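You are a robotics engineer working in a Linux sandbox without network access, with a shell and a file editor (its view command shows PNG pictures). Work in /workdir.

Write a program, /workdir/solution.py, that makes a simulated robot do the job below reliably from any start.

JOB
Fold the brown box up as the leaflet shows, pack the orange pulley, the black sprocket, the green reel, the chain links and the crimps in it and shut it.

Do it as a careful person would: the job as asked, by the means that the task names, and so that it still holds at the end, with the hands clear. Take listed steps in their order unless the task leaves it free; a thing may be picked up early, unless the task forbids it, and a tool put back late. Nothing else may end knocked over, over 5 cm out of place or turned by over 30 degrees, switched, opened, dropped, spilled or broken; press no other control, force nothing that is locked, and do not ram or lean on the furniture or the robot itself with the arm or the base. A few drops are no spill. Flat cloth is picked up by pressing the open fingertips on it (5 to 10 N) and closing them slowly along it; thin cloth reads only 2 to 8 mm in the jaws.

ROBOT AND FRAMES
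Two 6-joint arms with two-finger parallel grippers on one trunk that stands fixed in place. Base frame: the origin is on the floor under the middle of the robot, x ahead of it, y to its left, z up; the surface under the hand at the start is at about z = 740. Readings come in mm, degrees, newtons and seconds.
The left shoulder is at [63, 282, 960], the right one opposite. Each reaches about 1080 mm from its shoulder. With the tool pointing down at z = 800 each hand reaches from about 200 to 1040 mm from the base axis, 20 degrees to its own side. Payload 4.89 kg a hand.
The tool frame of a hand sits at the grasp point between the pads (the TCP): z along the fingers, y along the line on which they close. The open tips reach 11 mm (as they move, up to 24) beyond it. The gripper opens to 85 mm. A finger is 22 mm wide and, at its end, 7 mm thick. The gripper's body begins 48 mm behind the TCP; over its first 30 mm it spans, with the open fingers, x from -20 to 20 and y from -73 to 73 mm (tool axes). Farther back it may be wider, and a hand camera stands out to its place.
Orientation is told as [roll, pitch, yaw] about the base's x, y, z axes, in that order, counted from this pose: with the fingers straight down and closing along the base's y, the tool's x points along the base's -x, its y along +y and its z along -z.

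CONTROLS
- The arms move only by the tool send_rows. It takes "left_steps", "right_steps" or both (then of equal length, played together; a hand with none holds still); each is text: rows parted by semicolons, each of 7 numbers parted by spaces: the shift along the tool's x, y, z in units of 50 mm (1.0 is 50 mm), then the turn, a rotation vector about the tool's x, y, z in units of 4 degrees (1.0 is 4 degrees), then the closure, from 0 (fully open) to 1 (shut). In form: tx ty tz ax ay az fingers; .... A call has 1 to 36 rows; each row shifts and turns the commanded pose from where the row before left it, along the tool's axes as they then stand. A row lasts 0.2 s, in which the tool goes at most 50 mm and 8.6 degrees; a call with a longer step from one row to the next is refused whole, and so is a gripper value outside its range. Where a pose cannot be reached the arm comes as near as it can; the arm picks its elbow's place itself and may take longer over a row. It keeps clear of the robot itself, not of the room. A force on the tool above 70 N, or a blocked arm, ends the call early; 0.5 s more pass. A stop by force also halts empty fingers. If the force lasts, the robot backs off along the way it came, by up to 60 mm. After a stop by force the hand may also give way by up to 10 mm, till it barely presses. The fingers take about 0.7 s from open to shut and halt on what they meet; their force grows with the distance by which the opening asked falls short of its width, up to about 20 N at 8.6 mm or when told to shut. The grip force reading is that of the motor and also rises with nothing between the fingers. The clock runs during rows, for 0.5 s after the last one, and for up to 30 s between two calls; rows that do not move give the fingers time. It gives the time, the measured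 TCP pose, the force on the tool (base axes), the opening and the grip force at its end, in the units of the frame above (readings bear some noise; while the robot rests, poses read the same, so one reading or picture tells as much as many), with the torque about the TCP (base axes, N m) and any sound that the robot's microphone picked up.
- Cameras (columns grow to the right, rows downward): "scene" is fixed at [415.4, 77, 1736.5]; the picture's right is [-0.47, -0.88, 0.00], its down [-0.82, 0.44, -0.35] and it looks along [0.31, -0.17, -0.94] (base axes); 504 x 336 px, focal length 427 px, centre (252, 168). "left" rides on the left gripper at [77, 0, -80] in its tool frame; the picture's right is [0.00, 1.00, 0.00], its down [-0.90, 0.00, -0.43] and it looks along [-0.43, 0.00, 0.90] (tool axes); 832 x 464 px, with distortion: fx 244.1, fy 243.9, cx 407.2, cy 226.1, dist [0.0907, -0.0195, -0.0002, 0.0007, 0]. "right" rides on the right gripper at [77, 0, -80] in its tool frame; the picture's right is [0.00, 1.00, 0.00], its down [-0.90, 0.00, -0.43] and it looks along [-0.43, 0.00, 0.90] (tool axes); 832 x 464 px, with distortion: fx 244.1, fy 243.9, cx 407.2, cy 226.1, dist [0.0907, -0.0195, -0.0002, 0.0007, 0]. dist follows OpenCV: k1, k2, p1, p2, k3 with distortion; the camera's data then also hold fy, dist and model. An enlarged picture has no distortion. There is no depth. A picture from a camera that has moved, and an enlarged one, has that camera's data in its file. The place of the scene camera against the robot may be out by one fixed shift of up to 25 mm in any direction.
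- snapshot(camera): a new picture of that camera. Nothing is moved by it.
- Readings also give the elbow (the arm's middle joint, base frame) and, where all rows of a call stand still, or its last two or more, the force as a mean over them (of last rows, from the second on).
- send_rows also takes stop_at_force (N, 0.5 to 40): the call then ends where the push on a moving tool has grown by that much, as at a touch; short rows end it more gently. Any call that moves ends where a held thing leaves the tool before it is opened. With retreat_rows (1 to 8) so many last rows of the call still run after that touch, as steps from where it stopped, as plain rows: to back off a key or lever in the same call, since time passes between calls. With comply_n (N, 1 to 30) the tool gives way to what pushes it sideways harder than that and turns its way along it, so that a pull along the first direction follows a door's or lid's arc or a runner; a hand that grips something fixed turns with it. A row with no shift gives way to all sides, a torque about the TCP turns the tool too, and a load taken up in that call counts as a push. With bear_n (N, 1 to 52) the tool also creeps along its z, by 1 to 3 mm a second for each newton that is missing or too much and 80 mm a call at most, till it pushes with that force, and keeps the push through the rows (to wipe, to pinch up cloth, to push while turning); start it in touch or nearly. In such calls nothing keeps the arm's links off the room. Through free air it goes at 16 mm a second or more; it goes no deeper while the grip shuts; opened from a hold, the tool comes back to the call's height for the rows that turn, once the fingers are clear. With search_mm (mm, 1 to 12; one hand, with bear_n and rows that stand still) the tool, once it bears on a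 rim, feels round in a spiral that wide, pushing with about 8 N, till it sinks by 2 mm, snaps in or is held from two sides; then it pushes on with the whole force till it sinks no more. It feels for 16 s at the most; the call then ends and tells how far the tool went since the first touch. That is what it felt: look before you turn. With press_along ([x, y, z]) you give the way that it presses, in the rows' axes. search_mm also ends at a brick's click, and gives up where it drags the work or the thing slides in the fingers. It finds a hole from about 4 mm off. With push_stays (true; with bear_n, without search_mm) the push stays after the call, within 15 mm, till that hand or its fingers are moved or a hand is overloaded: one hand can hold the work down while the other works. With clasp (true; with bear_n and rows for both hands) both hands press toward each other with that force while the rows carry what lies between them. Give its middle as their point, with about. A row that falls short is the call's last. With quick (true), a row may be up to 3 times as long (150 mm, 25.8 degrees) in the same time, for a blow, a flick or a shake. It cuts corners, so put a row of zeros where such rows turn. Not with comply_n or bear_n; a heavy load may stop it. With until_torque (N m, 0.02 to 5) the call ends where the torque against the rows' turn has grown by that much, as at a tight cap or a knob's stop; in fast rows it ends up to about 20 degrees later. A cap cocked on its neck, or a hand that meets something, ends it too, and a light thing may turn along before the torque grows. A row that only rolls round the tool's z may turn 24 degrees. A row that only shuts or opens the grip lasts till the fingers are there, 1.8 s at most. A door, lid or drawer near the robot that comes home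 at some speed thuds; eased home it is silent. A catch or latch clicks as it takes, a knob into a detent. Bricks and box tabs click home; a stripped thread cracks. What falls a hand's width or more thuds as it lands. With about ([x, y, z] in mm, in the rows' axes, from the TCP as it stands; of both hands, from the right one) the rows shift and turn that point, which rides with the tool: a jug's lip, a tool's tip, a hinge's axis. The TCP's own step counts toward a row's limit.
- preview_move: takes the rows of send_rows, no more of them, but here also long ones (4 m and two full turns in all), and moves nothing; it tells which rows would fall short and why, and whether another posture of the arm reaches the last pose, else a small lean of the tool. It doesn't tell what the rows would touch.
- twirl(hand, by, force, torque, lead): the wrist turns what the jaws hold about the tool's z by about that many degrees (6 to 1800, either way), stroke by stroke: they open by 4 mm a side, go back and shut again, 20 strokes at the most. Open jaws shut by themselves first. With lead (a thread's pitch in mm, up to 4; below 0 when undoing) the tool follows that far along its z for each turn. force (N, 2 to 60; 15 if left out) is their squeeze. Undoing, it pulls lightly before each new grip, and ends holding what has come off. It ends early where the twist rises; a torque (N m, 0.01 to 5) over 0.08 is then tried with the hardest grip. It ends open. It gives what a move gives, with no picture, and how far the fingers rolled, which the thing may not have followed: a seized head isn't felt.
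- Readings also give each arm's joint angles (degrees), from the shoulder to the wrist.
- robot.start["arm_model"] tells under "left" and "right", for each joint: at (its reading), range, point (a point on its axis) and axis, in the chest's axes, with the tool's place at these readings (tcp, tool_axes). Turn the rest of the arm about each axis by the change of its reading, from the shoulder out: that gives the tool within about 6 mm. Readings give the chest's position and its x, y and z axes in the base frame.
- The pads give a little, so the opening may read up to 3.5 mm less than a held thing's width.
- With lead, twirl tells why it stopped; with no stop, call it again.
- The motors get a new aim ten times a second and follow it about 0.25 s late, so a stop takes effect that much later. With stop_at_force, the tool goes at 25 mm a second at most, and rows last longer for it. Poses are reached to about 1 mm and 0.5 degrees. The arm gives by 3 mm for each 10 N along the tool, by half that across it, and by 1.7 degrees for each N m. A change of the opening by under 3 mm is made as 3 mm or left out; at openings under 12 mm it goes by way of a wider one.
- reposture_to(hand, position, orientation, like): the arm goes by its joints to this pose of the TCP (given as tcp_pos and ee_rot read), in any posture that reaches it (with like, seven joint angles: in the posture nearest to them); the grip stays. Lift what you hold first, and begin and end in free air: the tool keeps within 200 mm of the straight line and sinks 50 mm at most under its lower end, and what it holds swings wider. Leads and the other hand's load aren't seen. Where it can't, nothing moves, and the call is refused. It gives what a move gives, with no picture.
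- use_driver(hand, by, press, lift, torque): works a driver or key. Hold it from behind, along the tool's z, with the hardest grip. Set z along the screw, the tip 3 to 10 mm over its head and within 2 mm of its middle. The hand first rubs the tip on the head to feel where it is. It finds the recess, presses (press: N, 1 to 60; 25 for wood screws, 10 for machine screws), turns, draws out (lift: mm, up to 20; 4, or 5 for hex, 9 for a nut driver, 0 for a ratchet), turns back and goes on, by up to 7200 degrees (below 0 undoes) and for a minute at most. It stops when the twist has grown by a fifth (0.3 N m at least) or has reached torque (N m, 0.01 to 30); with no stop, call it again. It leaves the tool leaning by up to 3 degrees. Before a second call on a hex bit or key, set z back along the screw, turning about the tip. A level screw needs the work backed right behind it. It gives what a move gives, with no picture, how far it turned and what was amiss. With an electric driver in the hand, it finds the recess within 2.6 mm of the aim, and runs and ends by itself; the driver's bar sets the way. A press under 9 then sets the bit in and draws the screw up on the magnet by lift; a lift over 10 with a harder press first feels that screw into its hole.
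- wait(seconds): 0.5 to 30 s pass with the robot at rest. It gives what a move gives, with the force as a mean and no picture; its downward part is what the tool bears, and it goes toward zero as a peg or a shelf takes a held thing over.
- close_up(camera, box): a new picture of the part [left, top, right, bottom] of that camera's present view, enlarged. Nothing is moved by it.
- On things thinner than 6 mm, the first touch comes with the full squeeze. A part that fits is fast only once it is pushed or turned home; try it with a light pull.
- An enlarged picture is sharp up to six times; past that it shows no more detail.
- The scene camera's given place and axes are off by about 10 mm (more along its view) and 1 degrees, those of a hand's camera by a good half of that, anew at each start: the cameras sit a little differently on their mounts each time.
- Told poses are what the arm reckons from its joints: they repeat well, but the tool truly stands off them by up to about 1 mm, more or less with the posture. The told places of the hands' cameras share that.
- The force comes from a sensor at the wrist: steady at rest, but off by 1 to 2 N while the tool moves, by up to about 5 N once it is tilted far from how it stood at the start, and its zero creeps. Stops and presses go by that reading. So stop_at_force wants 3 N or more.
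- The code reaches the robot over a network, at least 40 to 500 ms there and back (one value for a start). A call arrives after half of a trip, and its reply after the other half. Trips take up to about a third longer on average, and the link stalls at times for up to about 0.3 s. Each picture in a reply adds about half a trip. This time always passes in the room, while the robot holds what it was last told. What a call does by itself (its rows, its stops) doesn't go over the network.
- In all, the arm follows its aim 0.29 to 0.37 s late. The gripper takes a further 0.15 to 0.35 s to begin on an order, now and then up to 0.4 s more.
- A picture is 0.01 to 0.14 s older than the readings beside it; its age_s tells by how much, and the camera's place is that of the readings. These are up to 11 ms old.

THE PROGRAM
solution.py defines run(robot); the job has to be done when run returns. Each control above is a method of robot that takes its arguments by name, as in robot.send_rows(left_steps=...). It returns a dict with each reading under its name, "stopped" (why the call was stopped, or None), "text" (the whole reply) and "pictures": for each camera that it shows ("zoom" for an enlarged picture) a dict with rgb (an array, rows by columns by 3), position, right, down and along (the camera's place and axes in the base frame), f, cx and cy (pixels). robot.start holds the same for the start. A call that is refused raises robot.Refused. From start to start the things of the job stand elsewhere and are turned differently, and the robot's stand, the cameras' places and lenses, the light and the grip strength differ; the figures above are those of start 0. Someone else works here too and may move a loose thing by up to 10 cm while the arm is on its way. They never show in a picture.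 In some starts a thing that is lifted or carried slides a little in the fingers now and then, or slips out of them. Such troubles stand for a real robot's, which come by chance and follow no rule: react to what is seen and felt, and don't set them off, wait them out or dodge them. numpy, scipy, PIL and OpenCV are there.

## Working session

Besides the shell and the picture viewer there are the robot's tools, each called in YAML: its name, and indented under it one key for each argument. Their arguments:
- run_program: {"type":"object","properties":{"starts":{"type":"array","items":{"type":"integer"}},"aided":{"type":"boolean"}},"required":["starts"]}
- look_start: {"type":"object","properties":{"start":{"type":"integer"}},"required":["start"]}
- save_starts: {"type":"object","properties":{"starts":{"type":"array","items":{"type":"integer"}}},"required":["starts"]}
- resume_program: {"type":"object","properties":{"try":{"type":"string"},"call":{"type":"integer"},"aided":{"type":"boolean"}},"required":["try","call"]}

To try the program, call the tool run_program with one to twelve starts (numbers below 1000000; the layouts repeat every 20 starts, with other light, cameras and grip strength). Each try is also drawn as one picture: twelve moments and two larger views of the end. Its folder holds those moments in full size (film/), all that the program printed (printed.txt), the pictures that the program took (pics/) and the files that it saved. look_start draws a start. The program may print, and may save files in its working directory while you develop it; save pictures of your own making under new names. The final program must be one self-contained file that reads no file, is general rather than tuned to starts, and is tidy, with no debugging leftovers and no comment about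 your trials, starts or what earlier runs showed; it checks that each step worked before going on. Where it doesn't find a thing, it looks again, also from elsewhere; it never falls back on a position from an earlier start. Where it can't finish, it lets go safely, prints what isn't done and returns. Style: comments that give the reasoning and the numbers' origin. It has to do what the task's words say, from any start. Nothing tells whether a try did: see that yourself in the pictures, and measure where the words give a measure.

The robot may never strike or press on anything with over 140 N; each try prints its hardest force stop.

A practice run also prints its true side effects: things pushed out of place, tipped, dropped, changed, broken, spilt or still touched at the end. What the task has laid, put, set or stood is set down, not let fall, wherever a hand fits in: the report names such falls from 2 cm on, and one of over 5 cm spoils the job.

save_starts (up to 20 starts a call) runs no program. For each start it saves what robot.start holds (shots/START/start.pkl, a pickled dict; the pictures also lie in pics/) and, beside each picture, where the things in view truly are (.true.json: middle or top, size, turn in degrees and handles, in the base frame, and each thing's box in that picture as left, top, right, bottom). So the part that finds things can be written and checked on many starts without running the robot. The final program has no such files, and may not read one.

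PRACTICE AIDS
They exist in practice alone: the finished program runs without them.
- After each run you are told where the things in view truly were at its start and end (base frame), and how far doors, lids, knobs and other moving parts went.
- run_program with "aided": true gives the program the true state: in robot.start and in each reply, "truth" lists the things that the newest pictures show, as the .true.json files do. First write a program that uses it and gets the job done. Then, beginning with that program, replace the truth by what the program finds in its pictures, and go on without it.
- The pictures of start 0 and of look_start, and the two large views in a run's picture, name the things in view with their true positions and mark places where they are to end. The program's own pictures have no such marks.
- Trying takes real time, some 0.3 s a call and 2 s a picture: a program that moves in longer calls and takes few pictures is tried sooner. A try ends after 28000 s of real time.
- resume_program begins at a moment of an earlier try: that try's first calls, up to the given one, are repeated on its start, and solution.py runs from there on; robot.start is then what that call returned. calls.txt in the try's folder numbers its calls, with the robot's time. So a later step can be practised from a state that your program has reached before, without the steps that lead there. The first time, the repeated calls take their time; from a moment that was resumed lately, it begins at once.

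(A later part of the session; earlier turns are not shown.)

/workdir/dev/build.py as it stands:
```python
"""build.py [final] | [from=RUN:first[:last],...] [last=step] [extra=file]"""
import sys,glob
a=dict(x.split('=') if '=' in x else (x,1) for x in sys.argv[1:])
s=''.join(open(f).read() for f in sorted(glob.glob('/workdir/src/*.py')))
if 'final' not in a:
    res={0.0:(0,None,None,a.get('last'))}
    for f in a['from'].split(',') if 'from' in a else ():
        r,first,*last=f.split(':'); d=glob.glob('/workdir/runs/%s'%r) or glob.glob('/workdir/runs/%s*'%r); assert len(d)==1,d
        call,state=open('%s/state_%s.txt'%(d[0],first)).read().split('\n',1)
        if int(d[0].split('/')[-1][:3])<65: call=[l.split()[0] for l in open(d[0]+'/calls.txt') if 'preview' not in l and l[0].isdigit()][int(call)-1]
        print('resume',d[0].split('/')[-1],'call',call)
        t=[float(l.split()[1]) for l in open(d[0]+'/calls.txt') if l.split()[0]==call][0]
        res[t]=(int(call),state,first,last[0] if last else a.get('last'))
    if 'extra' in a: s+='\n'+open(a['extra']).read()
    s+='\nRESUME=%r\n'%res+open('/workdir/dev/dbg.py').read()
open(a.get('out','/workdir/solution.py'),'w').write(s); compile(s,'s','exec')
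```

```bash
cd /workdir && cat src/d_hands.py src/g_run.py; sed -n 1,330p src/e_job.py
```

```text
# ---------------------------------------------------------------- moving the hands

class Pose:
    """Where the middle of the finger tips is to be, the tool's axes and the opening.

    What is left out stays as it was.
    """

    def __init__(self, tip=None, axes=None, width=None):
        self.tip = None if tip is None else np.array(tip, float)
        self.axes, self.width = axes, width

    def after(self, other):
        return Pose(*(old if new is None else new for new, old in zip(vars(self).values(), vars(other).values())))


class Hands:
    """Both arms. Poses and forces are given in `frame`, which follows the box."""

    def __init__(self, robot):
        self.robot = robot
        self.reading = robot.start
        self.frame = TABLE
        self.aim = {hand: self.tcp(hand) for hand in (LEFT, RIGHT)}
        self.width = {hand: min(85.0, self.opening(hand)) for hand in (LEFT, RIGHT)}
        self.zero = {hand: np.zeros(3) for hand in (LEFT, RIGHT)}
        self.clicks = 0

    def call(self, control, **arguments):
        self.reading = getattr(self.robot, control)(**arguments)
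        for heard in re.findall(r'heard:(.*)', self.reading['text']):
            self.clicks += heard.count('click')
        return self.reading

    def wait(self, seconds):
        self.call('wait', seconds=seconds)

    def tcp(self, hand):
        angles = self.reading[hand + '_ee_rot']
        return (np.array(self.reading[hand + '_tcp_pos'], float),
                Rotation.from_euler('xyz', angles, degrees=True).as_matrix() @ FINGERS_DOWN)

    def opening(self, hand):
        return float(self.reading[hand + '_width'])

    def as_pose(self, tcp, width):
        position, axes = tcp
        return Pose(self.frame.from_base(position + axes[:, 2] * tip_reach(width)), self.frame.axes.T @ axes, width)

    def pose(self, hand):
        return self.as_pose(self.tcp(hand), self.opening(hand))

    def aimed(self, hand):
        return self.as_pose(self.aim[hand], self.width[hand])

    def force(self, hand):
        """The push on the tool, counted from where it last stood free."""
        return (np.array(self.reading[hand + '_wrist_force'], float) - self.zero[hand]) @ self.frame.axes

    def as_row(self, pose):
        axes = self.frame.axes @ pose.axes
        return self.frame.to_base(pose.tip) - axes[:, 2] * tip_reach(pose.width), axes, pose.width

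    def steps(self, hand, path, step, swing):
        """The path cut into rows: places and axes of the TCP, with their openings."""
        rows, here = [], self.aimed(hand)
        for goal in path:
            goal = goal.after(here)
            twist = Rotation.from_matrix(here.axes.T @ goal.axes).as_rotvec()
            count = max(1.0, np.linalg.norm(goal.tip - here.tip) / step, np.degrees(np.linalg.norm(twist)) / swing)
            count = int(np.ceil(count - 1e-6))
            for part in np.arange(1, count + 1) / count:
                rows.append(self.as_row(Pose(here.tip + (goal.tip - here.tip) * part,
                                             here.axes @ Rotation.from_rotvec(twist * part).as_matrix(),
                                             here.width + (goal.width - here.width) * part)))
            here = goal
        return rows

    def as_text(self, hand, rows):
        """The rows as send_rows takes them. The hand's aim moves on to the last."""
        text = []
        for position, axes, width in rows:
            last_position, last_axes = self.aim[hand]
            twist = np.degrees(Rotation.from_matrix(last_axes.T @ axes).as_rotvec())
            numbers = [*(position - last_position) @ last_axes / 50, *twist / 4, np.clip(1 - width / 85, 0, 1)]
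            text.append(' '.join('%.5f' % number for number in numbers))
            self.aim[hand], self.width[hand] = (position, axes), width
        return ';'.join(text)

    def reaches(self, hand, *path):
        aim, width = self.aim[hand], self.width[hand]
        text = self.as_text(hand, [self.as_row(pose) for pose in path])
        self.aim[hand], self.width[hand] = aim, width
        return 'fall short' not in self.robot.preview_move(**{hand + '_steps': text})['text']

    def move(self, hand, *path, step=35.0, swing=8.0, carrying=False, **options):
        """Moves through the poses, at most `step` mm and `swing` degrees a row.

        Gives True if the move ended at a touch that was asked for, or at the loss of what is carried.
        """
        rows = self.steps(hand, path, step, swing)
        while rows:
            stopped = self.call('send_rows', **{hand + '_steps': self.as_text(hand, rows[:36])}, **options)['stopped']
            if not stopped:
                rows = rows[36:]
                continue
            row = re.search(r'row (\d+)', stopped)
            done = min(int(row.group(1)) if row else 36, len(rows))
            self.aim[hand], self.width[hand] = self.tcp(hand), rows[done - 1][2]
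            if 'left the tool' in stopped and not carrying:
                # Card that slides between the fingers is taken for a thing let slip.
                rows = rows[max(1, min(done, len(rows)) - 1):]
            elif 'left the tool' in stopped or 'stop_at_force' in options:
                return True
            else:
                raise Stuck('the %s hand was stopped (%s)' % (hand, stopped))
        return False

    def go(self, hand, *path, **options):
        """Moves through free air and comes to rest; takes the aim and the force's zero from there."""
        stopped = self.move(hand, *path, Pose(), Pose(), **options)
        self.aim[hand] = self.tcp(hand)
        self.zero[hand] = np.array(self.reading[hand + '_wrist_force'], float)
        return stopped

    def shift(self, hand, offset, width=None, **options):
        self.go(hand, Pose(self.aimed(hand).tip + offset, width=width), **options)

    def bear(self, hand, force):
        """Presses straight down from just above a surface, and keeps pressing while the other hand works."""
        down = self.aim[hand][1].T @ -UP
        for _ in range(3):
            self.move(hand, *[Pose()] * 14, bear_n=force, push_stays=True, press_along=[float(d) for d in down])
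            self.aim[hand] = self.tcp(hand)
            if self.force(hand)[2] > 0.7 * force:
                return
        raise Stuck('the %s hand found nothing to press on' % hand)

    def let_up(self, hand, height=15.0):
        """Ends a press. The arm gives by up to 27 mm under it, which has to be taken back first."""
        self.aim[hand] = self.tcp(hand)
        self.shift(hand, UP * (height + 25), step=10)

    def holding(self, hand):
        """True if something keeps the jaws from shutting as far as they were asked to."""
        return self.opening(hand) > self.width[hand] + 3

    def release(self, hand):
        self.width[hand] = self.opening(hand)
        self.move(hand, *[Pose(width=min(85, self.width[hand] + 10))] * 5)


def run(robot):
    job = Job(robot)
    steps = job.steps()
    try:
        while steps:
            steps[0]()
            steps.pop(0)
    except (Stuck, robot.Refused) as trouble:
        print('Stopped: %s. Not done: %s.' % (trouble, ', '.join(s.__name__.replace('_', ' ') for s in steps)))
    else:
        print('The box is folded, packed and shut.')
    finally:
        job.withdraw()


# ---------------------------------------------------------------- the job

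# From here a hand's camera sees the box's back half, its lid and its front half.
BACK_VIEW = Pose((0, -120, 160), tool(90), 0)
LID_VIEW = Pose((0, -290, 150), tool(90), 0)
FRONT_VIEW = Pose((0, 130, 150), tool(-90, 15, 90), 0)


class Edge:
    """A flap that lies flat, as the shut fingers meet it.

    The fingers close along the flap, so that the back of one finger faces its edge. A place is
    given by that finger's outer corner: how far out from the crease, and how high.
    """

    def __init__(self, crease, azimuth, length, spin):
        self.crease = np.array([*crease, 0.0])
        self.outward = heading(azimuth)
        self.length = length
        self.axes = tool(spin)

    def at(self, out, z):
        return Pose(self.crease + self.outward * (out + FINGER_THICKNESS) + UP * z, self.axes, 0)


def straddle(inner, outer):
    """The pose that has the two finger tips at these places (v, z) over the box's middle line."""
    (v, z), (apart, lower) = np.add(inner, outer) / 2, np.subtract(outer, inner) * (1, -1)
    return Pose((0, v, z), tool(0, np.degrees(np.arctan2(lower, apart)), 90), np.hypot(apart, lower))


class Job:
    def __init__(self, robot):
        self.robot = robot
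        self.hands = Hands(robot)
        self.mounts = {LEFT: np.zeros(6), RIGHT: np.zeros(6)}
        self.angles = {}            # creases as last seen or expected
        self.doubts = {}            # how far, in degrees, the loose ones may be off
        self.sightings = {}         # the parts, where they were last seen
        self.handicaps = {name: part.handicaps() for name, part in PARTS.items()}
        self.table_edge = self.board = None

    # ------------------------------------------------------------ looking

    def view(self, hand):
        return View(hand, self.robot.snapshot(camera=hand)['pictures'][hand], self.mounts[hand])

    def expect(self, name, angle, doubt=None):
        self.angles[name] = angle
        self.doubts.pop(name, None)
        if doubt:
            self.doubts[name] = doubt

    def locate(self, hand, crease=None):
        """Finds the box in a new picture, near its last place or else farther off.

        The crease that is named may stand at any angle.
        """
        view, frame, angles = self.view(hand), self.hands.frame, dict(self.angles)
        if crease:
            angles[crease] = search_crease(view, frame, angles, crease, self.board)
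        fit = Fit([view], frame, angles, self.doubts)
        if not fit.sound():
            fit = Fit([view], search_box(view, frame, angles, 120, 40), angles, self.doubts)
        if fit.sound():
            self.hands.frame, self.angles = fit.frame, fit.angles
        return fit

    def look(self, hand, *path, crease=None):
        """Goes to the last of these poses and finds the box from there, or else from nearby."""
        self.hands.go(hand, *path)
        away = np.array([0, -40 if hand == RIGHT else 40, 0])
        for offset in (None, UP * 60, away - [50, 0, 0], [50, 0, 0] - away):
            if offset is not None:
                self.hands.shift(hand, offset)
            fit = self.locate(hand, crease)
            if fit.sound():
                return fit
        raise Stuck('the box cannot be made out')

    def gauge(self, name, expected, hand, *path):
        """Looks at what angle a crease has come to rest."""
        self.expect(name, expected, 10)
        self.look(hand, *path, crease=name)
        return self.angles[name]

    def find_blank(self):
        """Looks over the table from high up till the flat blank shows."""
        hands = self.hands
        hands.frame = TABLE
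        hands.go(LEFT, Pose((560, 260, 290), tool(), 85))
        for x, y in ((640, -230), (540, -230), (720, -330), (640, -80)):
            hands.go(RIGHT, Pose((x, y, 290), tool(), 85))
            view = self.view(RIGHT)
            fit = Fit([view], search_box(view, Frame(x + 60, y + 60, 0), {}, 220, 45), {}, {}, {RIGHT: np.zeros(6)})
            if fit.agrees():
                hands.frame = fit.frame
                return view
        raise Stuck('the flat box cannot be found')

    def survey(self):
        """Finds the blank, the table's edge and the board, and measures how the cameras are mounted.

        The blank serves as the target: only the true mounts make its outline agree between
        views with the hand spun and leant in different ways.
        """
        hands = self.hands
        stations = {
            RIGHT: [Pose((-10, -68, 210), tool()), Pose((0, -140, 190), tool(80)),
                    Pose((-30, -100, 120), tool(0, 25, 180)), Pose((0, -40, 190), tool(-80))],
            LEFT: [Pose((-70, 90, 210), tool(0, 15, 135)), Pose((-50, 90, 190), tool(-70, 15, 135)),
                   Pose((-50, 110, 120), tool(0, 25, 170)), Pose((-50, 60, 190), tool(60, 30, 100))]}
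        for _ in range(3):
            views = [self.find_blank()]
            for hand, poses in stations.items():
                for pose in poses:
                    hands.go(hand, pose)
                    views.append(self.view(hand))
                self.park(hand)
            fit = Fit(views, hands.frame, {}, {}, self.mounts)
            if fit.sound():         # it is not if the blank was moved meanwhile
                self.mounts, hands.frame = fit.mounts, fit.frame
                self.table_edge, self.board = map_table(views, fit.frame)
                if self.board:
                    return
        raise Stuck('the views of the table do not agree')

    def park(self, hand):
        side = 1 if hand == LEFT else -1
        self.hands.go(hand, Pose((-120, 260 * side, 220), tool()))

    # ------------------------------------------------------------ holding and shifting the box

    def drag(self, offset, grip_v):
        """Shifts the box over the table under the right hand's open finger tips."""
        hands = self.hands
        way = np.append(offset, 0) @ hands.frame.axes
        hands.go(RIGHT, Pose((0, grip_v, 70), tool(), 85))
        if not hands.move(RIGHT, Pose((0, grip_v, 6)), step=10, stop_at_force=6):
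            # 10 N is enough for the tips to hold the card; it builds up in ten rows that stand still.
            # The card trails the tips by about 3 mm.
            hands.move(RIGHT, *[Pose()] * 10, Pose(way * (1 + 3 / np.linalg.norm(way)) + (0, grip_v, 6)),
                       step=10, bear_n=10)
            hands.frame = Frame(*hands.frame.pose + (*offset, 0))
        hands.let_up(RIGHT, 40)

    def swing(self, angle):
        """Turns the box by a push on the edge of a wing; card pressed from above would not turn.

        Pushed there, the blank turns about its centre of percussion, near the front crease.
        """
        hands, s = self.hands, -np.sign(angle)
        edge = Edge((s * WING_U, -220), 90 - 90 * s, WING_HEIGHT, 90)
        hands.go(RIGHT, edge.at(edge.length + 12, 60))
        ground = max(0.0, self.feel_table(RIGHT, edge)) + 0.5
        pivot, touch = np.array([0, 80, 0]), edge.at(edge.length, ground)
        turns = [turn(UP, a) for a in np.linspace(0, angle, 6)]
        hands.move(RIGHT, *[Pose(pivot + rotation @ (touch.tip - pivot), rotation @ touch.axes) for rotation in turns],
                   step=5)
        hands.frame = Frame(*hands.frame.to_base(pivot - turns[-1] @ pivot)[:2], hands.frame.pose[2] + angle)
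        hands.go(RIGHT, edge.at(edge.length + 12, ground + 2), edge.at(edge.length + 12, 70), step=15)

    def slide_to(self, x, y, grip_v):
        """Brings the middle of the base to (x, y), with the box square to the table's edge."""
        for _ in range(10):
            self.look(RIGHT, Pose((-10, grip_v, 200), tool(), 85))
            offset, yaw = (x, y) - self.hands.frame.pose[:2], self.hands.frame.pose[2]
            if np.linalg.norm(offset) > (7 if abs(yaw) < 2.5 else 35):
                self.drag(offset, grip_v)
            elif abs(yaw) >= 2.5:
                self.swing(-np.clip(yaw, -25, 25))
            else:
                return
        raise Stuck('the box does not slide to the working place')

    def hold_down(self, hand, v, axes, viewpoint):
        """Pins the box to the table with one hand's shut fingers; the other hand then finds it anew.

        Lifting a flap by its edge pushes the box along with up to 20 N, so this takes 48 N.
        """
        hands, other = self.hands, RIGHT if hand == LEFT else LEFT
        z = CARD + corner_drop(axes)
        for _ in range(3):
            hands.go(hand, Pose((0, v, z + 70), axes, 0))
            self.look(other, viewpoint)
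            hands.go(hand, Pose((0, v, z + 70), axes))
            if not hands.move(hand, Pose((0, v, z + 2)), step=10, stop_at_force=6):
                hands.bear(hand, 48)
                self.look(other, viewpoint)
                if np.hypot(*(hands.pose(hand).tip[:2] - (0, v))) < 10:
                    return
            hands.let_up(hand, 50)
        raise Stuck('the box cannot be held down')

    def pin_at(self, place, grip_v, hold_v, lean, viewpoint):
        """Slides the box to a place and has the left hand hold it there; again, if it is moved in between."""
        hands, axes = self.hands, tool(0, lean, 90)
        for _ in range(3):
            self.slide_to(*place, grip_v)
            hands.go(RIGHT, viewpoint)
            hands.go(LEFT, Pose((0, max(-60, hold_v + 58), 125), axes, 0))
            self.hold_down(LEFT, hold_v, axes, viewpoint)
            if np.linalg.norm(hands.frame.pose[:2] - place) < 20 and abs(hands.frame.pose[2]) < 8:
                return
            hands.let_up(LEFT, 100)
            self.park(LEFT)
        raise Stuck('the box does not stay at the working place')

    # ------------------------------------------------------------ folding a flap that lies flat

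    def feel_table(self, hand, edge):
        """Sets the finger down outside the edge; gives the height at which it stands.

        Beyond the table's edge it meets nothing and ends a little under the card, which suits.
        """
        out = edge.length + 9
        self.hands.go(hand, edge.at(out, 25), edge.at(out, 6), step=25)
        self.hands.move(hand, edge.at(out, -3), step=2, stop_at_force=4)
        return self.hands.pose(hand).tip[2]

    def lift_edge(self, hand, edge, overlap):
        """Presses the finger against the edge and takes it up by friction, through 48 degrees.

        The edge then stays some 10 mm up, where the finger gets a safe hold of it.
        `overlap` is how far the finger is sent into the edge; the arm gives by 1 mm for each
        2 N. If the edge slips off, it has mostly risen a little and is easier to catch.
        """
        hands, length = self.hands, edge.length
        ground = self.feel_table(hand, edge)
        for _ in range(4):
            hands.move(hand, edge.at(length + 9, ground), edge.at(length - overlap, ground), step=3)
            if hands.force(hand) @ edge.outward < 3:        # it is up already
                return ground + 1
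            hands.move(hand, *[edge.at(length * cosd(a) - overlap * min(1, 1.5 - a / 60),
                                       ground + length * sind(a) * (1 - 0.15 * (a / 48) ** 3))
                               for a in np.arange(2.4, 48.1, 2.4)], step=5)
            lifted = hands.force(hand) @ edge.outward > 2.5
            hands.go(hand, edge.at(length + 9, hands.aimed(hand).tip[2]), edge.at(length + 9, ground + 1), step=10)
            if lifted:
                return ground + 1
            overlap += 1.5
        raise Stuck('a flap cannot be lifted off the table')

    def crease(self, edge, angle):
        """Folds a flap well past upright with the right hand: card springs back by two fifths."""
        hands, length = self.hands, edge.length
        radius = length - 10
        ground = self.lift_edge(RIGHT, edge, 9 if edge.outward[0] < -0.5 else 10)
        # The tip keeps 10 mm under the edge, which rides on the finger's knuckle till the flap is steep.
        path = [edge.at(length * cosd(a) + np.interp(a, (45, 75), (-6, CARD / 2)),
                        np.clip(length * sind(a) - 10, ground, radius)) for a in range(15, 81, 5)]
        path += [edge.at(radius * cosd(a) + CARD / 2 * sind(a), radius * sind(a) + CARD / 2 * (1 - cosd(a)))
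                 for a in [*range(90, angle - 4, 10), angle]]
        hands.move(RIGHT, *path, step=7)
        hands.wait(8)               # the longer it is held, the less it springs back
        hands.go(RIGHT, edge.at(-12, radius), edge.at(-4, length + 12), edge.at(0, length + 40), step=10)

    def fold_up(self, name, edge, angle, viewpoint):
        for _ in range(3):
            self.hands.go(RIGHT, edge.at(edge.length + 9, 90))
            self.crease(edge, angle)
            expected = 0.62 * angle - 10
            if self.gauge(name, expected, RIGHT, viewpoint) > expected - 12:
                return
        raise Stuck('the %s does not fold' % name)

    # ------------------------------------------------------------ the leaflet's steps

    def fold_sides(self):
        """Leaflet 2: the left hand holds the base, the right one folds the sides up.

        At the working place both hands reach all round the blank. The near flaps overhang the table
        by 25 to 37 mm, so a finger gets under their edges, and 35 mm are left toward the board.
        """
        self.pin_at((self.table_edge + 95, self.board.near_y - 220), -35, 22, 37, BACK_VIEW)
        for name, s in SIDES.items():
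            self.fold_up(name + ' side', Edge((s * SIDE_U, -20), 90 - 90 * s, SIDE_HEIGHT, 90), 150, BACK_VIEW)

    def fold_ear(self, hand, s, end, axes, squeeze):
        """Folds an ear of the side at sign s; `end` is +1 for the front and -1 for the back.

        The shut fingers sweep it in by 75 degrees, 30 mm from its crease. One finger then carries
        on while the other goes round outside the side, and ear and side are pinched together to
        an opening of `squeeze`: a push alone would only fold the side open again.
        """
        hands, radius = self.hands, 30

        def at(u, v, width=0, z=18):
            """u: the inner finger's pad; v: the fingers' edge toward the box's middle."""
            return Pose((s * (u + width / 2), end * (v + FINGER_WIDTH / 2), z), axes, width)

        hands.go(hand, at(132, EAR_V + radius, z=85), at(132, EAR_V + radius), step=25)
        hands.move(hand, *[at(SIDE_U + 9 - radius * sind(a), EAR_V + radius * cosd(a) + CARD / 2 * sind(a))
                           for a in range(-15, 76, 15)], step=7)
        u, v = SIDE_U - radius, EAR_V + CARD / 2 + radius * cosd(75)
        path = [at(u, v, 8), at(u, v, 116 - u)]
        for a in range(90, 151, 15):
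            u = SIDE_U - radius * sind(a) + CARD / 2 * cosd(a)
            path.append(at(u, EAR_V + radius * cosd(a) + CARD / 2 * sind(a), 116 - u - max(0, a - 105) / 3))
        hands.move(hand, *path, step=7)
        v = EAR_V - radius - 8
        hands.move(hand, *[at(SIDE_U - 1 - squeeze / 2, v, squeeze)] * 4, step=4)
        hands.go(hand, at(70, v, 42), at(70, v, 42, z=85), step=12)

    def fold_ears(self, hand, end, axes, squeeze, viewpoint):
        for name, s in reversed(SIDES.items()):
            ear = name + (' front ear' if end > 0 else ' back ear')
            for _ in range(2):
                self.fold_ear(hand, s, end, axes, squeeze)
                if self.gauge(ear, 92, hand, viewpoint) > 60:
                    break
            else:
                raise Stuck('the %s does not fold' % ear)

    def fold_back_ears(self):
        """Leaflet 3. These are pinched tight, so that they stay in and the back wall can stand."""
        self.fold_ears(RIGHT, -1, tool(90), 7, BACK_VIEW)

    def fold_front_ears(self):
        """Leaflet 3, with the hands' parts swapped. These must stay square to end up in the roll."""
        hands = self.hands
        hands.let_up(LEFT, 12)
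        hands.go(LEFT, Pose((0, 90, 100)), Pose((0, 170, 130), tool(0, 20, 90)), FRONT_VIEW)
        hands.go(RIGHT, Pose((0, -130, 150), tool()), Pose((0, -90, 120), tool(0, 37, 270), 0))
        self.hold_down(RIGHT, -30, tool(0, 37, 270), FRONT_VIEW)
        self.fold_ears(LEFT, 1, tool(-90, 20, 90), 16, FRONT_VIEW)

    def stand_sides(self):
```

```bash
cd /workdir && sed -n 331,760p src/e_job.py
```

```text
        """Folding the ears leaves the sides leaning out, which lifts the ears' ends into the inner wall's way.

        Pushed upright once more, a side stays 8 degrees steeper.
        """
        touch = SIDE_U + CARD / 2 + KNUCKLE
        for s in SIDES.values():
            path = [(touch + 24, 90), (touch + 24, 35), (touch - 2, 35), (touch - 2, 35), (touch + 12, 35), (touch + 12, 90)]
            self.hands.go(LEFT, *[Pose((s * u, 45, z), tool(-90, 20, 90), 0) for u, z in path], step=12)

    def raise_front_wall(self):
        """Lifts the front wall off the table, by the edge of the inner wall."""
        hands = self.hands
        self.stand_sides()
        hands.go(LEFT, Pose((0, 200, 100), tool(), 0))
        inner = Edge((0, RIDGE_V + 3), 90, INNER_END - RIDGE_V - 3, 0)
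        both = Edge((0, WALL_V), 90, INNER_END - WALL_V, 0)
        # A push on the edge bends the outermost crease first. That leaves the edge 14 mm up.
        ground = self.lift_edge(LEFT, inner, 9)
        length = both.length - 7
        hands.move(LEFT, both.at(length, ground), step=3)
        hands.move(LEFT, *[both.at((length - a / 12) * cosd(a + 5), ground + (length - a / 5) * sind(a))
                           for a in np.arange(1.5, 60.1, 1.5)], step=5)
        hands.move(LEFT, both.at(15, 70), both.at(0, 67), step=6)

    def roll_inner_wall(self):
        """Stands the front wall up and folds the inner wall down against it; False if that jams on the ears."""
        hands = self.hands
        # One finger keeps the inner wall sloping, clear of the ears, which it would drag along.
        # The other opens past the front wall, dips and pushes that upright.
        v = hands.pose(LEFT).tip[1]
        hands.move(LEFT, *[straddle((v, 67), (v + width, 67)) for width in range(8, 57, 8)], step=6)
        hands.move(LEFT, straddle((87, 64), (131, 30)), step=5, swing=4)
        hands.move(LEFT, straddle((80, 66), (108, 35)), straddle((68, 70), (95, 40)), straddle((55, 70), (83, 42)),
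                   step=4, swing=4)
        # Sinking folds the inner wall down. The jaws shut only once they are past its edge:
        # pressed from above, its tabs would jam on the base.
        for inner, outer in (((53, 55), (83.5, 41)), ((51, 40), (85, 36)), ((50, 28), (85, 28)), ((50, 17), (85, 17)),
                             ((50, 7), (85, 7)), ((62, 7), (84.5, 7)), ((68, 8), (83.5, 8)), ((74, 9), (83, 9))):
            hands.move(LEFT, straddle(inner, outer), step=4, swing=4)
            if hands.force(LEFT)[2] > 35 or hands.opening(LEFT) > hands.width[LEFT] + 15:
                return False
        hands.move(LEFT, *[Pose(width=0)] * 5)
        return 6 < hands.opening(LEFT) < 14     # the roll is 9 mm thick

    def seat_tabs(self):
        """Presses on the ridge while the left hand pinches the roll; True once both tabs have clicked."""
        hands, v = self.hands, WALL_V - 3.2
        # The left hand leans aside and keeps its hold, to make room for the right one.
        hands.move(LEFT, Pose((0, v, 12), width=17), Pose((-30, v, 14), tool(0, 25, 180)), Pose((-30, v, 13), width=12),
                   step=5, swing=3)
        hands.let_up(RIGHT, 12)
        hands.go(RIGHT, Pose((10, -60, 90)), Pose((90, -40, 110), tool(90, 10, 0)), Pose((55, v - 1, 90)),
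                 Pose((55, v - 1, 64)))
        hands.move(RIGHT, Pose((55, v - 1, 45)), step=2, stop_at_force=4)
        # The tabs bear on the base and drop in as the pinch sweeps them over their slots.
        for force in (20, 30, 40, 48):
            if hands.clicks < 2:
                hands.bear(RIGHT, force)
            for width in (0, 14):
                if hands.clicks < 2:
                    hands.move(LEFT, *[Pose(width=width)] * 5)
        hands.move(LEFT, *[Pose(width=30)] * 3)
        hands.let_up(RIGHT, 40)
        hands.go(RIGHT, Pose((55, -60, 140)), Pose((0, -130, 150), tool()))
        return hands.clicks >= 2

    def fold_front_wall(self):
        """Leaflet 4 and 5: the wall goes up, over the ears and down, till its two tabs click into the base.

        A try that fails has softened the creases for the next.
        """
        hands = self.hands
        for _ in range(3):
            hands.clicks = 0
            self.raise_front_wall()
            rolled = self.roll_inner_wall()
            if rolled and self.seat_tabs():
                break
            hands.aim[LEFT] = hands.tcp(LEFT)
            hands.move(LEFT, *[Pose(width=60)] * 3)
            hands.go(LEFT, Pose((0, 85, 110), tool()), step=15)
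            # Let go, the walls stand about so.
            for name, angle, doubt in (('front wall', 50, 8), ('ridge', 40, 20), ('inner wall', 50, 25)):
                self.expect(name, angle, doubt)
            if rolled:
                hands.go(RIGHT, Pose((0, -90, 120), tool(0, 37, 270), 0))
                self.hold_down(RIGHT, -30, tool(0, 37, 270), FRONT_VIEW)
        else:
            raise Stuck('the front wall does not roll and click home')
        for name, angle in (('front wall', 89.5), ('ridge', 82), ('inner wall', 97)):
            self.expect(name, angle)
        for name in SIDES:
            self.expect(name + ' side', 89)
            self.expect(name + ' front ear', 90)
        hands.go(LEFT, Pose((-30, WALL_V - 3.2, 110)), step=15)
        self.park(LEFT)

    def fold_lid_flaps(self):
        """Leaflet 6. The box first slides toward the board, so that the left hand reaches the lid."""
        self.pin_at((self.table_edge + 100, self.board.near_y - 150), -205, -200, 42, LID_VIEW)
        # Only friction keeps the lid shut. The near wing is folded less, to press on its side;
        # the far one has to stay upright, to pass inside its side by itself.
        for (name, s), angle in zip(SIDES.items(), (120, 157)):
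            self.fold_up(name + ' wing', Edge((s * WING_U, -235), 90 - 90 * s, WING_HEIGHT, 90), angle, LID_VIEW)
        self.fold_up('flap', Edge((0, FLAP_V), 270, FLAP_HEIGHT, 0), 150, LID_VIEW)

    @staticmethod
    def behind_lid(wall, lid, gap=0.0, width=0.0, dip=0.0):
        """The right hand with a finger on the lid's outside, with the creases at these angles.

        It touches 32 mm from the lid's end; until the lid is as steep as the fingers, the end
        rides on their side instead. The second finger is `dip` mm lower, beside the near wing.
        """
        def direction(angle):
            return np.array([0, -cosd(angle), sind(angle)])

        axes = tool(90, 30, 270)
        end = (np.array([-31, -WALL_V, CARD / 2]) + (-LID_V - WALL_V) * direction(wall)
               + (LID_V - FLAP_V) * direction(wall + lid))
        slope = max(60, wall + lid)
        out = direction(slope - 90)
        finger = end - 32 * direction(slope) + out * (CARD / 2 + gap + FINGER_WIDTH / 2 * abs(axes[:, 0] @ out))
        if dip:
            axes = axes @ turn([1, 0, 0], np.degrees(np.arcsin(dip / width)))
        return Pose(finger + axes[:, 1] * width / 2, axes, width)

    def raise_back_wall(self):
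        """Leaflet 7: the left hand holds the base, the right one stands the back wall and lid up."""
        hands = self.hands
        hands.let_up(LEFT, 30)
        hands.go(LEFT, Pose((0, -150, 130)), Pose((0, 30, 130), tool(-90, 30, 90)))
        self.hold_down(LEFT, 5, tool(-90, 30, 90), LID_VIEW)
        hinge = np.array([0, -WALL_V, CARD / 2])

        def on_wing(angle, width, back=0.0):
            swung = turn([-1, 0, 0], angle)
            axes = swung @ tool(90, 30, 270)
            return Pose(hinge + swung @ ([WING_U, -215, 15] - hinge) - axes[:, 2] * back, axes, width)

        # No finger gets under the lid as it lies. Swung up to 60 degrees by a wing, it stays at 23.
        hands.go(RIGHT, on_wing(0, 30, 80), on_wing(0, 30), step=20)
        hands.move(RIGHT, *[on_wing(0, 0)] * 3)
        hands.move(RIGHT, *[on_wing(a, 0) for a in range(3, 61, 3)], step=10)
        hands.wait(3)
        hands.move(RIGHT, *[on_wing(a, 0) for a in range(57, 26, -3)], step=20)
        hands.go(RIGHT, *[on_wing(27, 30)] * 2, on_wing(27, 30, 70), step=20)
        self.expect('back wall', 23, 10)
        self.look(RIGHT, Pose((0, -300, 230), tool(90), 0))
        start = self.behind_lid(self.angles['back wall'], 0, 20)
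        hands.go(RIGHT, Pose(start.tip + [0, -25, 100], start.axes), Pose(start.tip + [0, -15, 0]), start, step=25)
        hands.move(RIGHT, *[self.behind_lid(*a) for a in ((25, 0), (35, 5), (50, 10), (65, 15), (75, 20), (85, 24))],
                   step=8)
        hands.wait(4)
        hands.go(RIGHT, *[self.behind_lid(*a) for a in ((65, 15), (50, 5), (35, 0))], self.behind_lid(35, 0, 25), step=15)
        self.expect('back wall', 43, 10)
        self.expect('lid', 4, 6)
        hands.let_up(LEFT, 70)
        self.look(LEFT, FRONT_VIEW)

    # ------------------------------------------------------------ packing

    def in_box(self, point):
        return bool((abs(self.hands.frame.from_base(point)[:2]) < (SIDE_U, WALL_V)).all())

    def see_parts(self, view, inside=False):
        """Notes the parts that a view shows inside or else outside the box; gives their names."""
        def ground(point):
            if self.in_box(point) == inside and point[0] > self.table_edge:
                return TABLE_Z + (CARD if inside else Board.HEIGHT * self.board.carries(point))
            return None

        pose = self.hands.pose(view.hand)
        corners = [pose.tip + pose.axes @ (FINGER_WIDTH / 2, s * pose.width / 2, 0) for s in (-1, 1)]
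        field = open_field(view, self.hands.frame.to_base(corners))
        seen = {name: find_part(view, field, part, ground, self.handicaps[name]) for name, part in PARTS.items()}
        seen = {name: found for name, found in seen.items() if found}
        self.sightings.update(seen)
        return set(seen)

    def check_box(self, expected):
        """Gives the names of the parts in the box; looks from more sides if an expected one does not show.

        The camera stands over a wall each time, so that no wall hides anything.
        """
        seen = set()
        for tip, spin in (((15, 0, 150), 0), ((0, -22, 150), -75), ((35, 25, 115), 10)):
            fit = self.look(LEFT, Pose(tip, leaning(spin)))
            seen |= self.see_parts(fit.outlines[0].view, inside=True)
            if expected <= seen:
                break
        return seen

    def seek(self, name, first=0):
        """Looks for a part over the board, and all round the board and the box; True if it shows."""
        hands = self.hands
        board = hands.frame.from_base(self.board.frame.origin)
        stations = [(board + (-30, 0, 200), 0), (board + (-110, -50, 200), 0), (board + (20, -110, 200), -20),
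                    (board + (40, 110, 200), 0), ((70, 60, 230), -45), ((-50, -30, 250), -70)]
        for tip, spin in stations[first:] + stations[:first]:
            hands.go(LEFT, Pose(tip, leaning(spin), 60))
            if name in self.see_parts(self.view(LEFT)):
                return True
        return False

    def surroundings(self, name):
        """Points on the box's upright edges, and point sets of the other parts, in the box's frame."""
        card = np.vstack([PANELS[panel].edge @ rotation.T + shift for panel, (rotation, shift) in folded(self.angles).items()])
        others = [self.hands.frame.from_base(s.placed()) for other, s in self.sightings.items() if other != name]
        return card[card[:, 2] > 10], others

    def choose_slot(self, name, way, lean):
        """Where to set a part down that is held along `way`: its own slot, or the nearest with room.

        Gives what speaks against that place, in mm of detour, and the hand's pose.
        """
        shape, (card, others) = self.sightings[name].shape, self.surroundings(name)
        others = [points for points in others if margin(points) > -40]
        obstacles = np.vstack([card[card[:, 1] > LID_V], *others])
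        offsets = np.mgrid[-100:101:4, -80:81:4].reshape(2, -1).T
        best = (np.inf, None)
        for spin in range(-90, 46, 15):
            feet = np.c_[offsets + PARTS[name].slot, np.full(len(offsets), CARD)]
            outlines = Sighting(shape, (0, 0, 0), spin + 90 - way).placed() + feet[:, None]
            room = np.min([margin(outlines) + 2] + [gap(outlines, points) for points in others], axis=0)
            feet, room = feet[room > 2], room[room > 2]
            room = np.minimum(room, room_for_hand(feet + UP * shape.grip, leaning(spin, lean), shape.width(way) + 8, obstacles))
            costs = np.linalg.norm(feet[:, :2] - PARTS[name].slot, axis=1) + cramp(room) + abs(spin + 20) / 30
            if len(costs) and costs.min() < best[0]:
                best = costs.min(), Pose(feet[costs.argmin()] + UP * shape.grip, leaning(spin, lean))
        return best

    def choose_grip(self, name):
        """How to take a part so that there is room for the hand both there and in the box.

        Gives the hand's pose, the part's own azimuth that the jaws close along and the lean, or None.
        """
        hands, sighting = self.hands, self.sightings[name]
        card, others = self.surroundings(name)
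        shape, tip = sighting.shape, hands.frame.from_base(sighting.foot + UP * sighting.shape.grip)
        for lean in (15, 30):       # leaning more, the arm reaches 60 mm farther
            grips, slots = [], {}
            for way in shape.ways:
                spin = wrap(sighting.yaw - hands.frame.pose[2] + way - 70, 180) - 20
                grip = Pose(tip, leaning(spin, lean), shape.width(way) + SPARE_OPENING)
                room = room_for_hand(tip[None], grip.axes, grip.width, np.vstack([card, *others]))[0]
                kind = round(shape.width(way))
                if kind not in slots:
                    slots[kind] = self.choose_slot(name, way, lean)[0]
                # A narrow grip leaves more choice in the box for the parts that follow.
                grips.append((cramp(room) + slots[kind] + grip.width / 2 + abs(spin + 10) / 20, way, grip))
            for cost, way, grip in sorted(grips, key=lambda grip: grip[0]):
                if np.isfinite(cost) and hands.reaches(LEFT, aloft(grip), grip):
                    return grip, way, lean
        return None

    def approach(self, name):
        """Brings the hand over a part and looks again, since it may have been moved meanwhile.

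        Gives the grip as choose_grip does. Over a part in the box, the walls would be in the camera's way.
        """
        hands = self.hands
        for _ in range(4):
            choice = self.choose_grip(name)
            if not choice:
                break
            here, there = hands.aimed(LEFT), aloft(choice[0])
            hands.go(LEFT, there)
            settled = np.linalg.norm(here.tip - there.tip) < 8 and angle_between(here, there) < 20
            if settled or self.in_box(self.sightings[name].foot):
                return choice
            if name not in self.see_parts(self.view(LEFT)):
                break
        return None

    def grasp(self, grip):
        """Goes down round a part and shuts the jaws; True if they hold it."""
        hands = self.hands
        if hands.move(LEFT, grip, step=5, stop_at_force=5):
            if hands.pose(LEFT).tip[2] > grip.tip[2] + 7:       # on top of something
                return False
            hands.shift(LEFT, UP * 2)
        hands.move(LEFT, *[Pose(width=0)] * 6)
        return hands.holding(LEFT)

    def let_go(self):
        self.hands.release(LEFT)
        self.hands.go(LEFT, aloft(self.hands.aimed(LEFT)), step=15)

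    def lower(self, place):
        """Lowers the held part till it touches; True if that is about at the place's height."""
        hands = self.hands
        hands.go(LEFT, Pose(aloft(place).tip, place.axes), step=20, swing=6)
        if not hands.move(LEFT, Pose(place.tip + UP * 8), step=5, stop_at_force=5, carrying=True):
            hands.move(LEFT, Pose(place.tip - UP * 3), step=1.5, stop_at_force=4, carrying=True)
        # It may have slid a little in the fingers; much higher, it is on a wall or another part.
        return hands.holding(LEFT) and hands.pose(LEFT).tip[2] < place.tip[2] + 12

    def carry(self, name, grip, way, lean):
        """Brings the held part into the box; True if it came to stand on the base.

        Else it has slipped, or is back where it came from.
        """
        hands, frame = self.hands, self.hands.frame
        if hands.move(LEFT, Pose(aloft(grip).tip), step=12, carrying=True):
            return False
        for _ in range(3):
            slot = self.choose_slot(name, way, lean)[1]
            if not slot or hands.move(LEFT, aloft(slot), step=20, swing=6, carrying=True):
                break
            self.look(LEFT)
            if hands.holding(LEFT) and self.lower(slot):
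                return True
            hands.go(LEFT, aloft(slot), step=15)
            if not hands.holding(LEFT):
                break
            self.check_box(set())
        if hands.holding(LEFT):
            self.lower(Pose(hands.frame.from_base(frame.to_base(grip.tip)), hands.frame.axes.T @ frame.axes @ grip.axes))
        return False

    def transfer(self, name):
        """One try at taking a part into the box with the left hand; True if it was set down there."""
        choice, placed = self.approach(name), False
        if choice:
            if self.grasp(choice[0]):
                placed = self.carry(name, *choice)
            else:                   # perhaps it lies another way up than it seemed to
                self.handicaps[name][PARTS[name].shapes.index(self.sightings[name].shape)] += 1
            self.let_go()
        return placed

    def lies_clear(self, name):
        """False if a part that was set down in the box shows where the lid's wings or flap will come."""
        return (name not in self.check_box({name})
                or margin(self.hands.frame.from_base(self.sightings[name].placed())) > 0)

    def pack_part(self, name):
        """Takes a part into the box. If it slips or was moved, it is sought and taken again."""
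        for attempt in range(6):
            if attempt and name in self.check_box({name}) or self.seek(name, attempt):
                if self.transfer(name) and self.lies_clear(name):
                    return
            else:                   # it may lie askew: from now on, a lump of its colour will do
                self.handicaps[name][-1] = 2.5
        if name not in self.check_box({name}):
            raise Stuck('the %s does not get into the box' % name)

    def pack(self):
        """Packs the parts in the order of the task, and then counts them."""
        self.park(RIGHT)
        for name in PARTS:
            self.pack_part(name)
        # One that was felt to land in the box and shows nowhere outside is hidden by the others.
        for name in set(PARTS) - self.check_box(set(PARTS)):
            if self.seek(name):
                self.pack_part(name)

    # ------------------------------------------------------------ shutting

    def tuck_wings(self):
        """Stands the back wall up and brings the lid down till both wings are inside; False if it jams."""
        hands = self.hands
        hands.move(RIGHT, *[self.behind_lid(*a) for a in ((35, 0), (50, 5), (65, 10), (80, 15), (88, 26))], step=8)
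        # The second finger opens past the near wing, dips and pushes it in.
        hands.move(RIGHT, *[self.behind_lid(88, 26, 0, *finger) for finger in ((85, 0), (85, 25), (60, 25))], step=5, swing=4)
        jammed = hands.move(RIGHT, *[self.behind_lid(90, lid, 0, 60, 25) for lid in (36, 44, 52, 60)],
                            step=4, stop_at_force=12)
        if not jammed:              # it rises over the lid's edge before it shuts, or it would push the box along
            hands.move(RIGHT, *[self.behind_lid(90, 60, 0, *finger) for finger in ((75, 25), (75, -12), (35, -6), (0, 0))],
                       step=5, swing=4)
        return not jammed

    def bring_lid_down(self):
        """One try at shutting the lid. The sweep begins behind it, however far it has sprung back."""
        hands = self.hands
        self.look(LEFT, FRONT_VIEW)
        start = self.behind_lid(35, 0, 20)
        hands.go(RIGHT, Pose(start.tip + [0, -25, 100], start.axes, 0), start, step=25)
        # The left fingers hold the box by the ridge. Their slanting side reaches 5 mm past it
        # and funnels the flap inside.
        ridge = np.array([10, WALL_V - 2, RIDGE_Z])
        hands.go(LEFT, Pose(ridge + UP * 40, tool(-90, 15, 90), 0), Pose(ridge + UP * 7))
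        hands.move(LEFT, Pose(ridge - UP * 4), step=2, stop_at_force=4)
        hands.bear(LEFT, 20)
        free = self.tuck_wings() and not hands.move(RIGHT, *[self.behind_lid(90, lid) for lid in (68, 75, 82)],
                                                    step=4, stop_at_force=12)
        hands.let_up(LEFT, 0)
        hands.go(LEFT, Pose((10, 150, 100)))
        if free:
            hands.move(RIGHT, *[self.behind_lid(90, lid) for lid in (90, 96)], step=3, stop_at_force=12)
            hands.wait(10)
        hands.shift(RIGHT, [0, -20, 100], step=15)
        self.park(RIGHT)

    def lid_is_shut(self):
        """Looks from the side. A lid that springs back does so within seconds."""
        angles, doubts = dict(self.angles), dict(self.doubts)
        self.hands.wait(10)
        self.expect('back wall', 90, 5)
        for name in ('near wing', 'far wing', 'flap'):
            self.expect(name, 88)
        with suppress(Stuck):
            if self.gauge('lid', 90, LEFT, Pose((-60, 20, 140), leaning(0))) > 86:
                return True
        self.angles, self.doubts = angles, doubts
        self.expect('lid', 38, 15)
        return False

    def shut_lid(self):
        """Leaflet 8."""
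        for _ in range(3):
            self.bring_lid_down()
            if self.lid_is_shut():
                return
        raise Stuck('the lid does not stay shut')

    def withdraw(self):
        """Sets down what a hand still holds, lets go and lifts both hands clear."""
        hands = self.hands
        for hand in (LEFT, RIGHT):
            with suppress(Stuck, self.robot.Refused):
                hands.aim[hand] = hands.tcp(hand)
                if hands.holding(hand):
                    hands.move(hand, Pose([*hands.pose(hand).tip[:2], 3]), step=3, stop_at_force=4, carrying=True)
                    hands.release(hand)
                hands.let_up(hand, max(0.0, 160 - hands.pose(hand).tip[2]))

    def steps(self):
        return [self.survey, self.fold_sides, self.fold_back_ears, self.fold_front_ears, self.fold_front_wall,
                self.fold_lid_flaps, self.raise_back_wall, self.pack, self.shut_lid]
```

```bash
cd /workdir && awk 'length>120{print FILENAME": "FNR": "length}' src/*.py; python3 dev/build.py final out=/tmp/f.py; python3 - <<'E'
import ast,re,collections
s=open('/tmp/f.py').read(); t=ast.parse(s)
names=collections.Counter(re.findall(r'[A-Za-z_]\w*',s))
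for n in ast.walk(t):
    if isinstance(n,(ast.FunctionDef,ast.ClassDef)) and names[n.name]<2: print('def',n.name)
    if isinstance(n,ast.Name) and isinstance(n.ctx,ast.Store) and names[n.id]<2: print('var',n.id)
    if isinstance(n,ast.Attribute) and isinstance(n.ctx,ast.Store) and names[n.attr]<2: print('attr',n.attr)
for f in ast.walk(t):
    if isinstance(f,ast.FunctionDef):
        st={n.id for n in ast.walk(f) if isinstance(n,ast.Name) and isinstance(n.ctx,ast.Store)}|{a.arg for a in f.args.args}
        ld={n.id for n in ast.walk(f) if isinstance(n,ast.Name) and isinstance(n.ctx,ast.Load)}
        u=st-ld-{'_','self'}
        if u: print(f.name,u)
E
```

```text
src/c_x_parts.py: 68: 121
src/c_x_parts.py: 135: 121
src/c_x_parts.py: 163: 128
src/e_job.py: 337: 125
src/e_job.py: 484: 122
src/e_job.py: 537: 127
src/e_job.py: 556: 128
src/e_job.py: 648: 121
src/e_job.py: 695: 126
src/e_job.py: 699: 123
```

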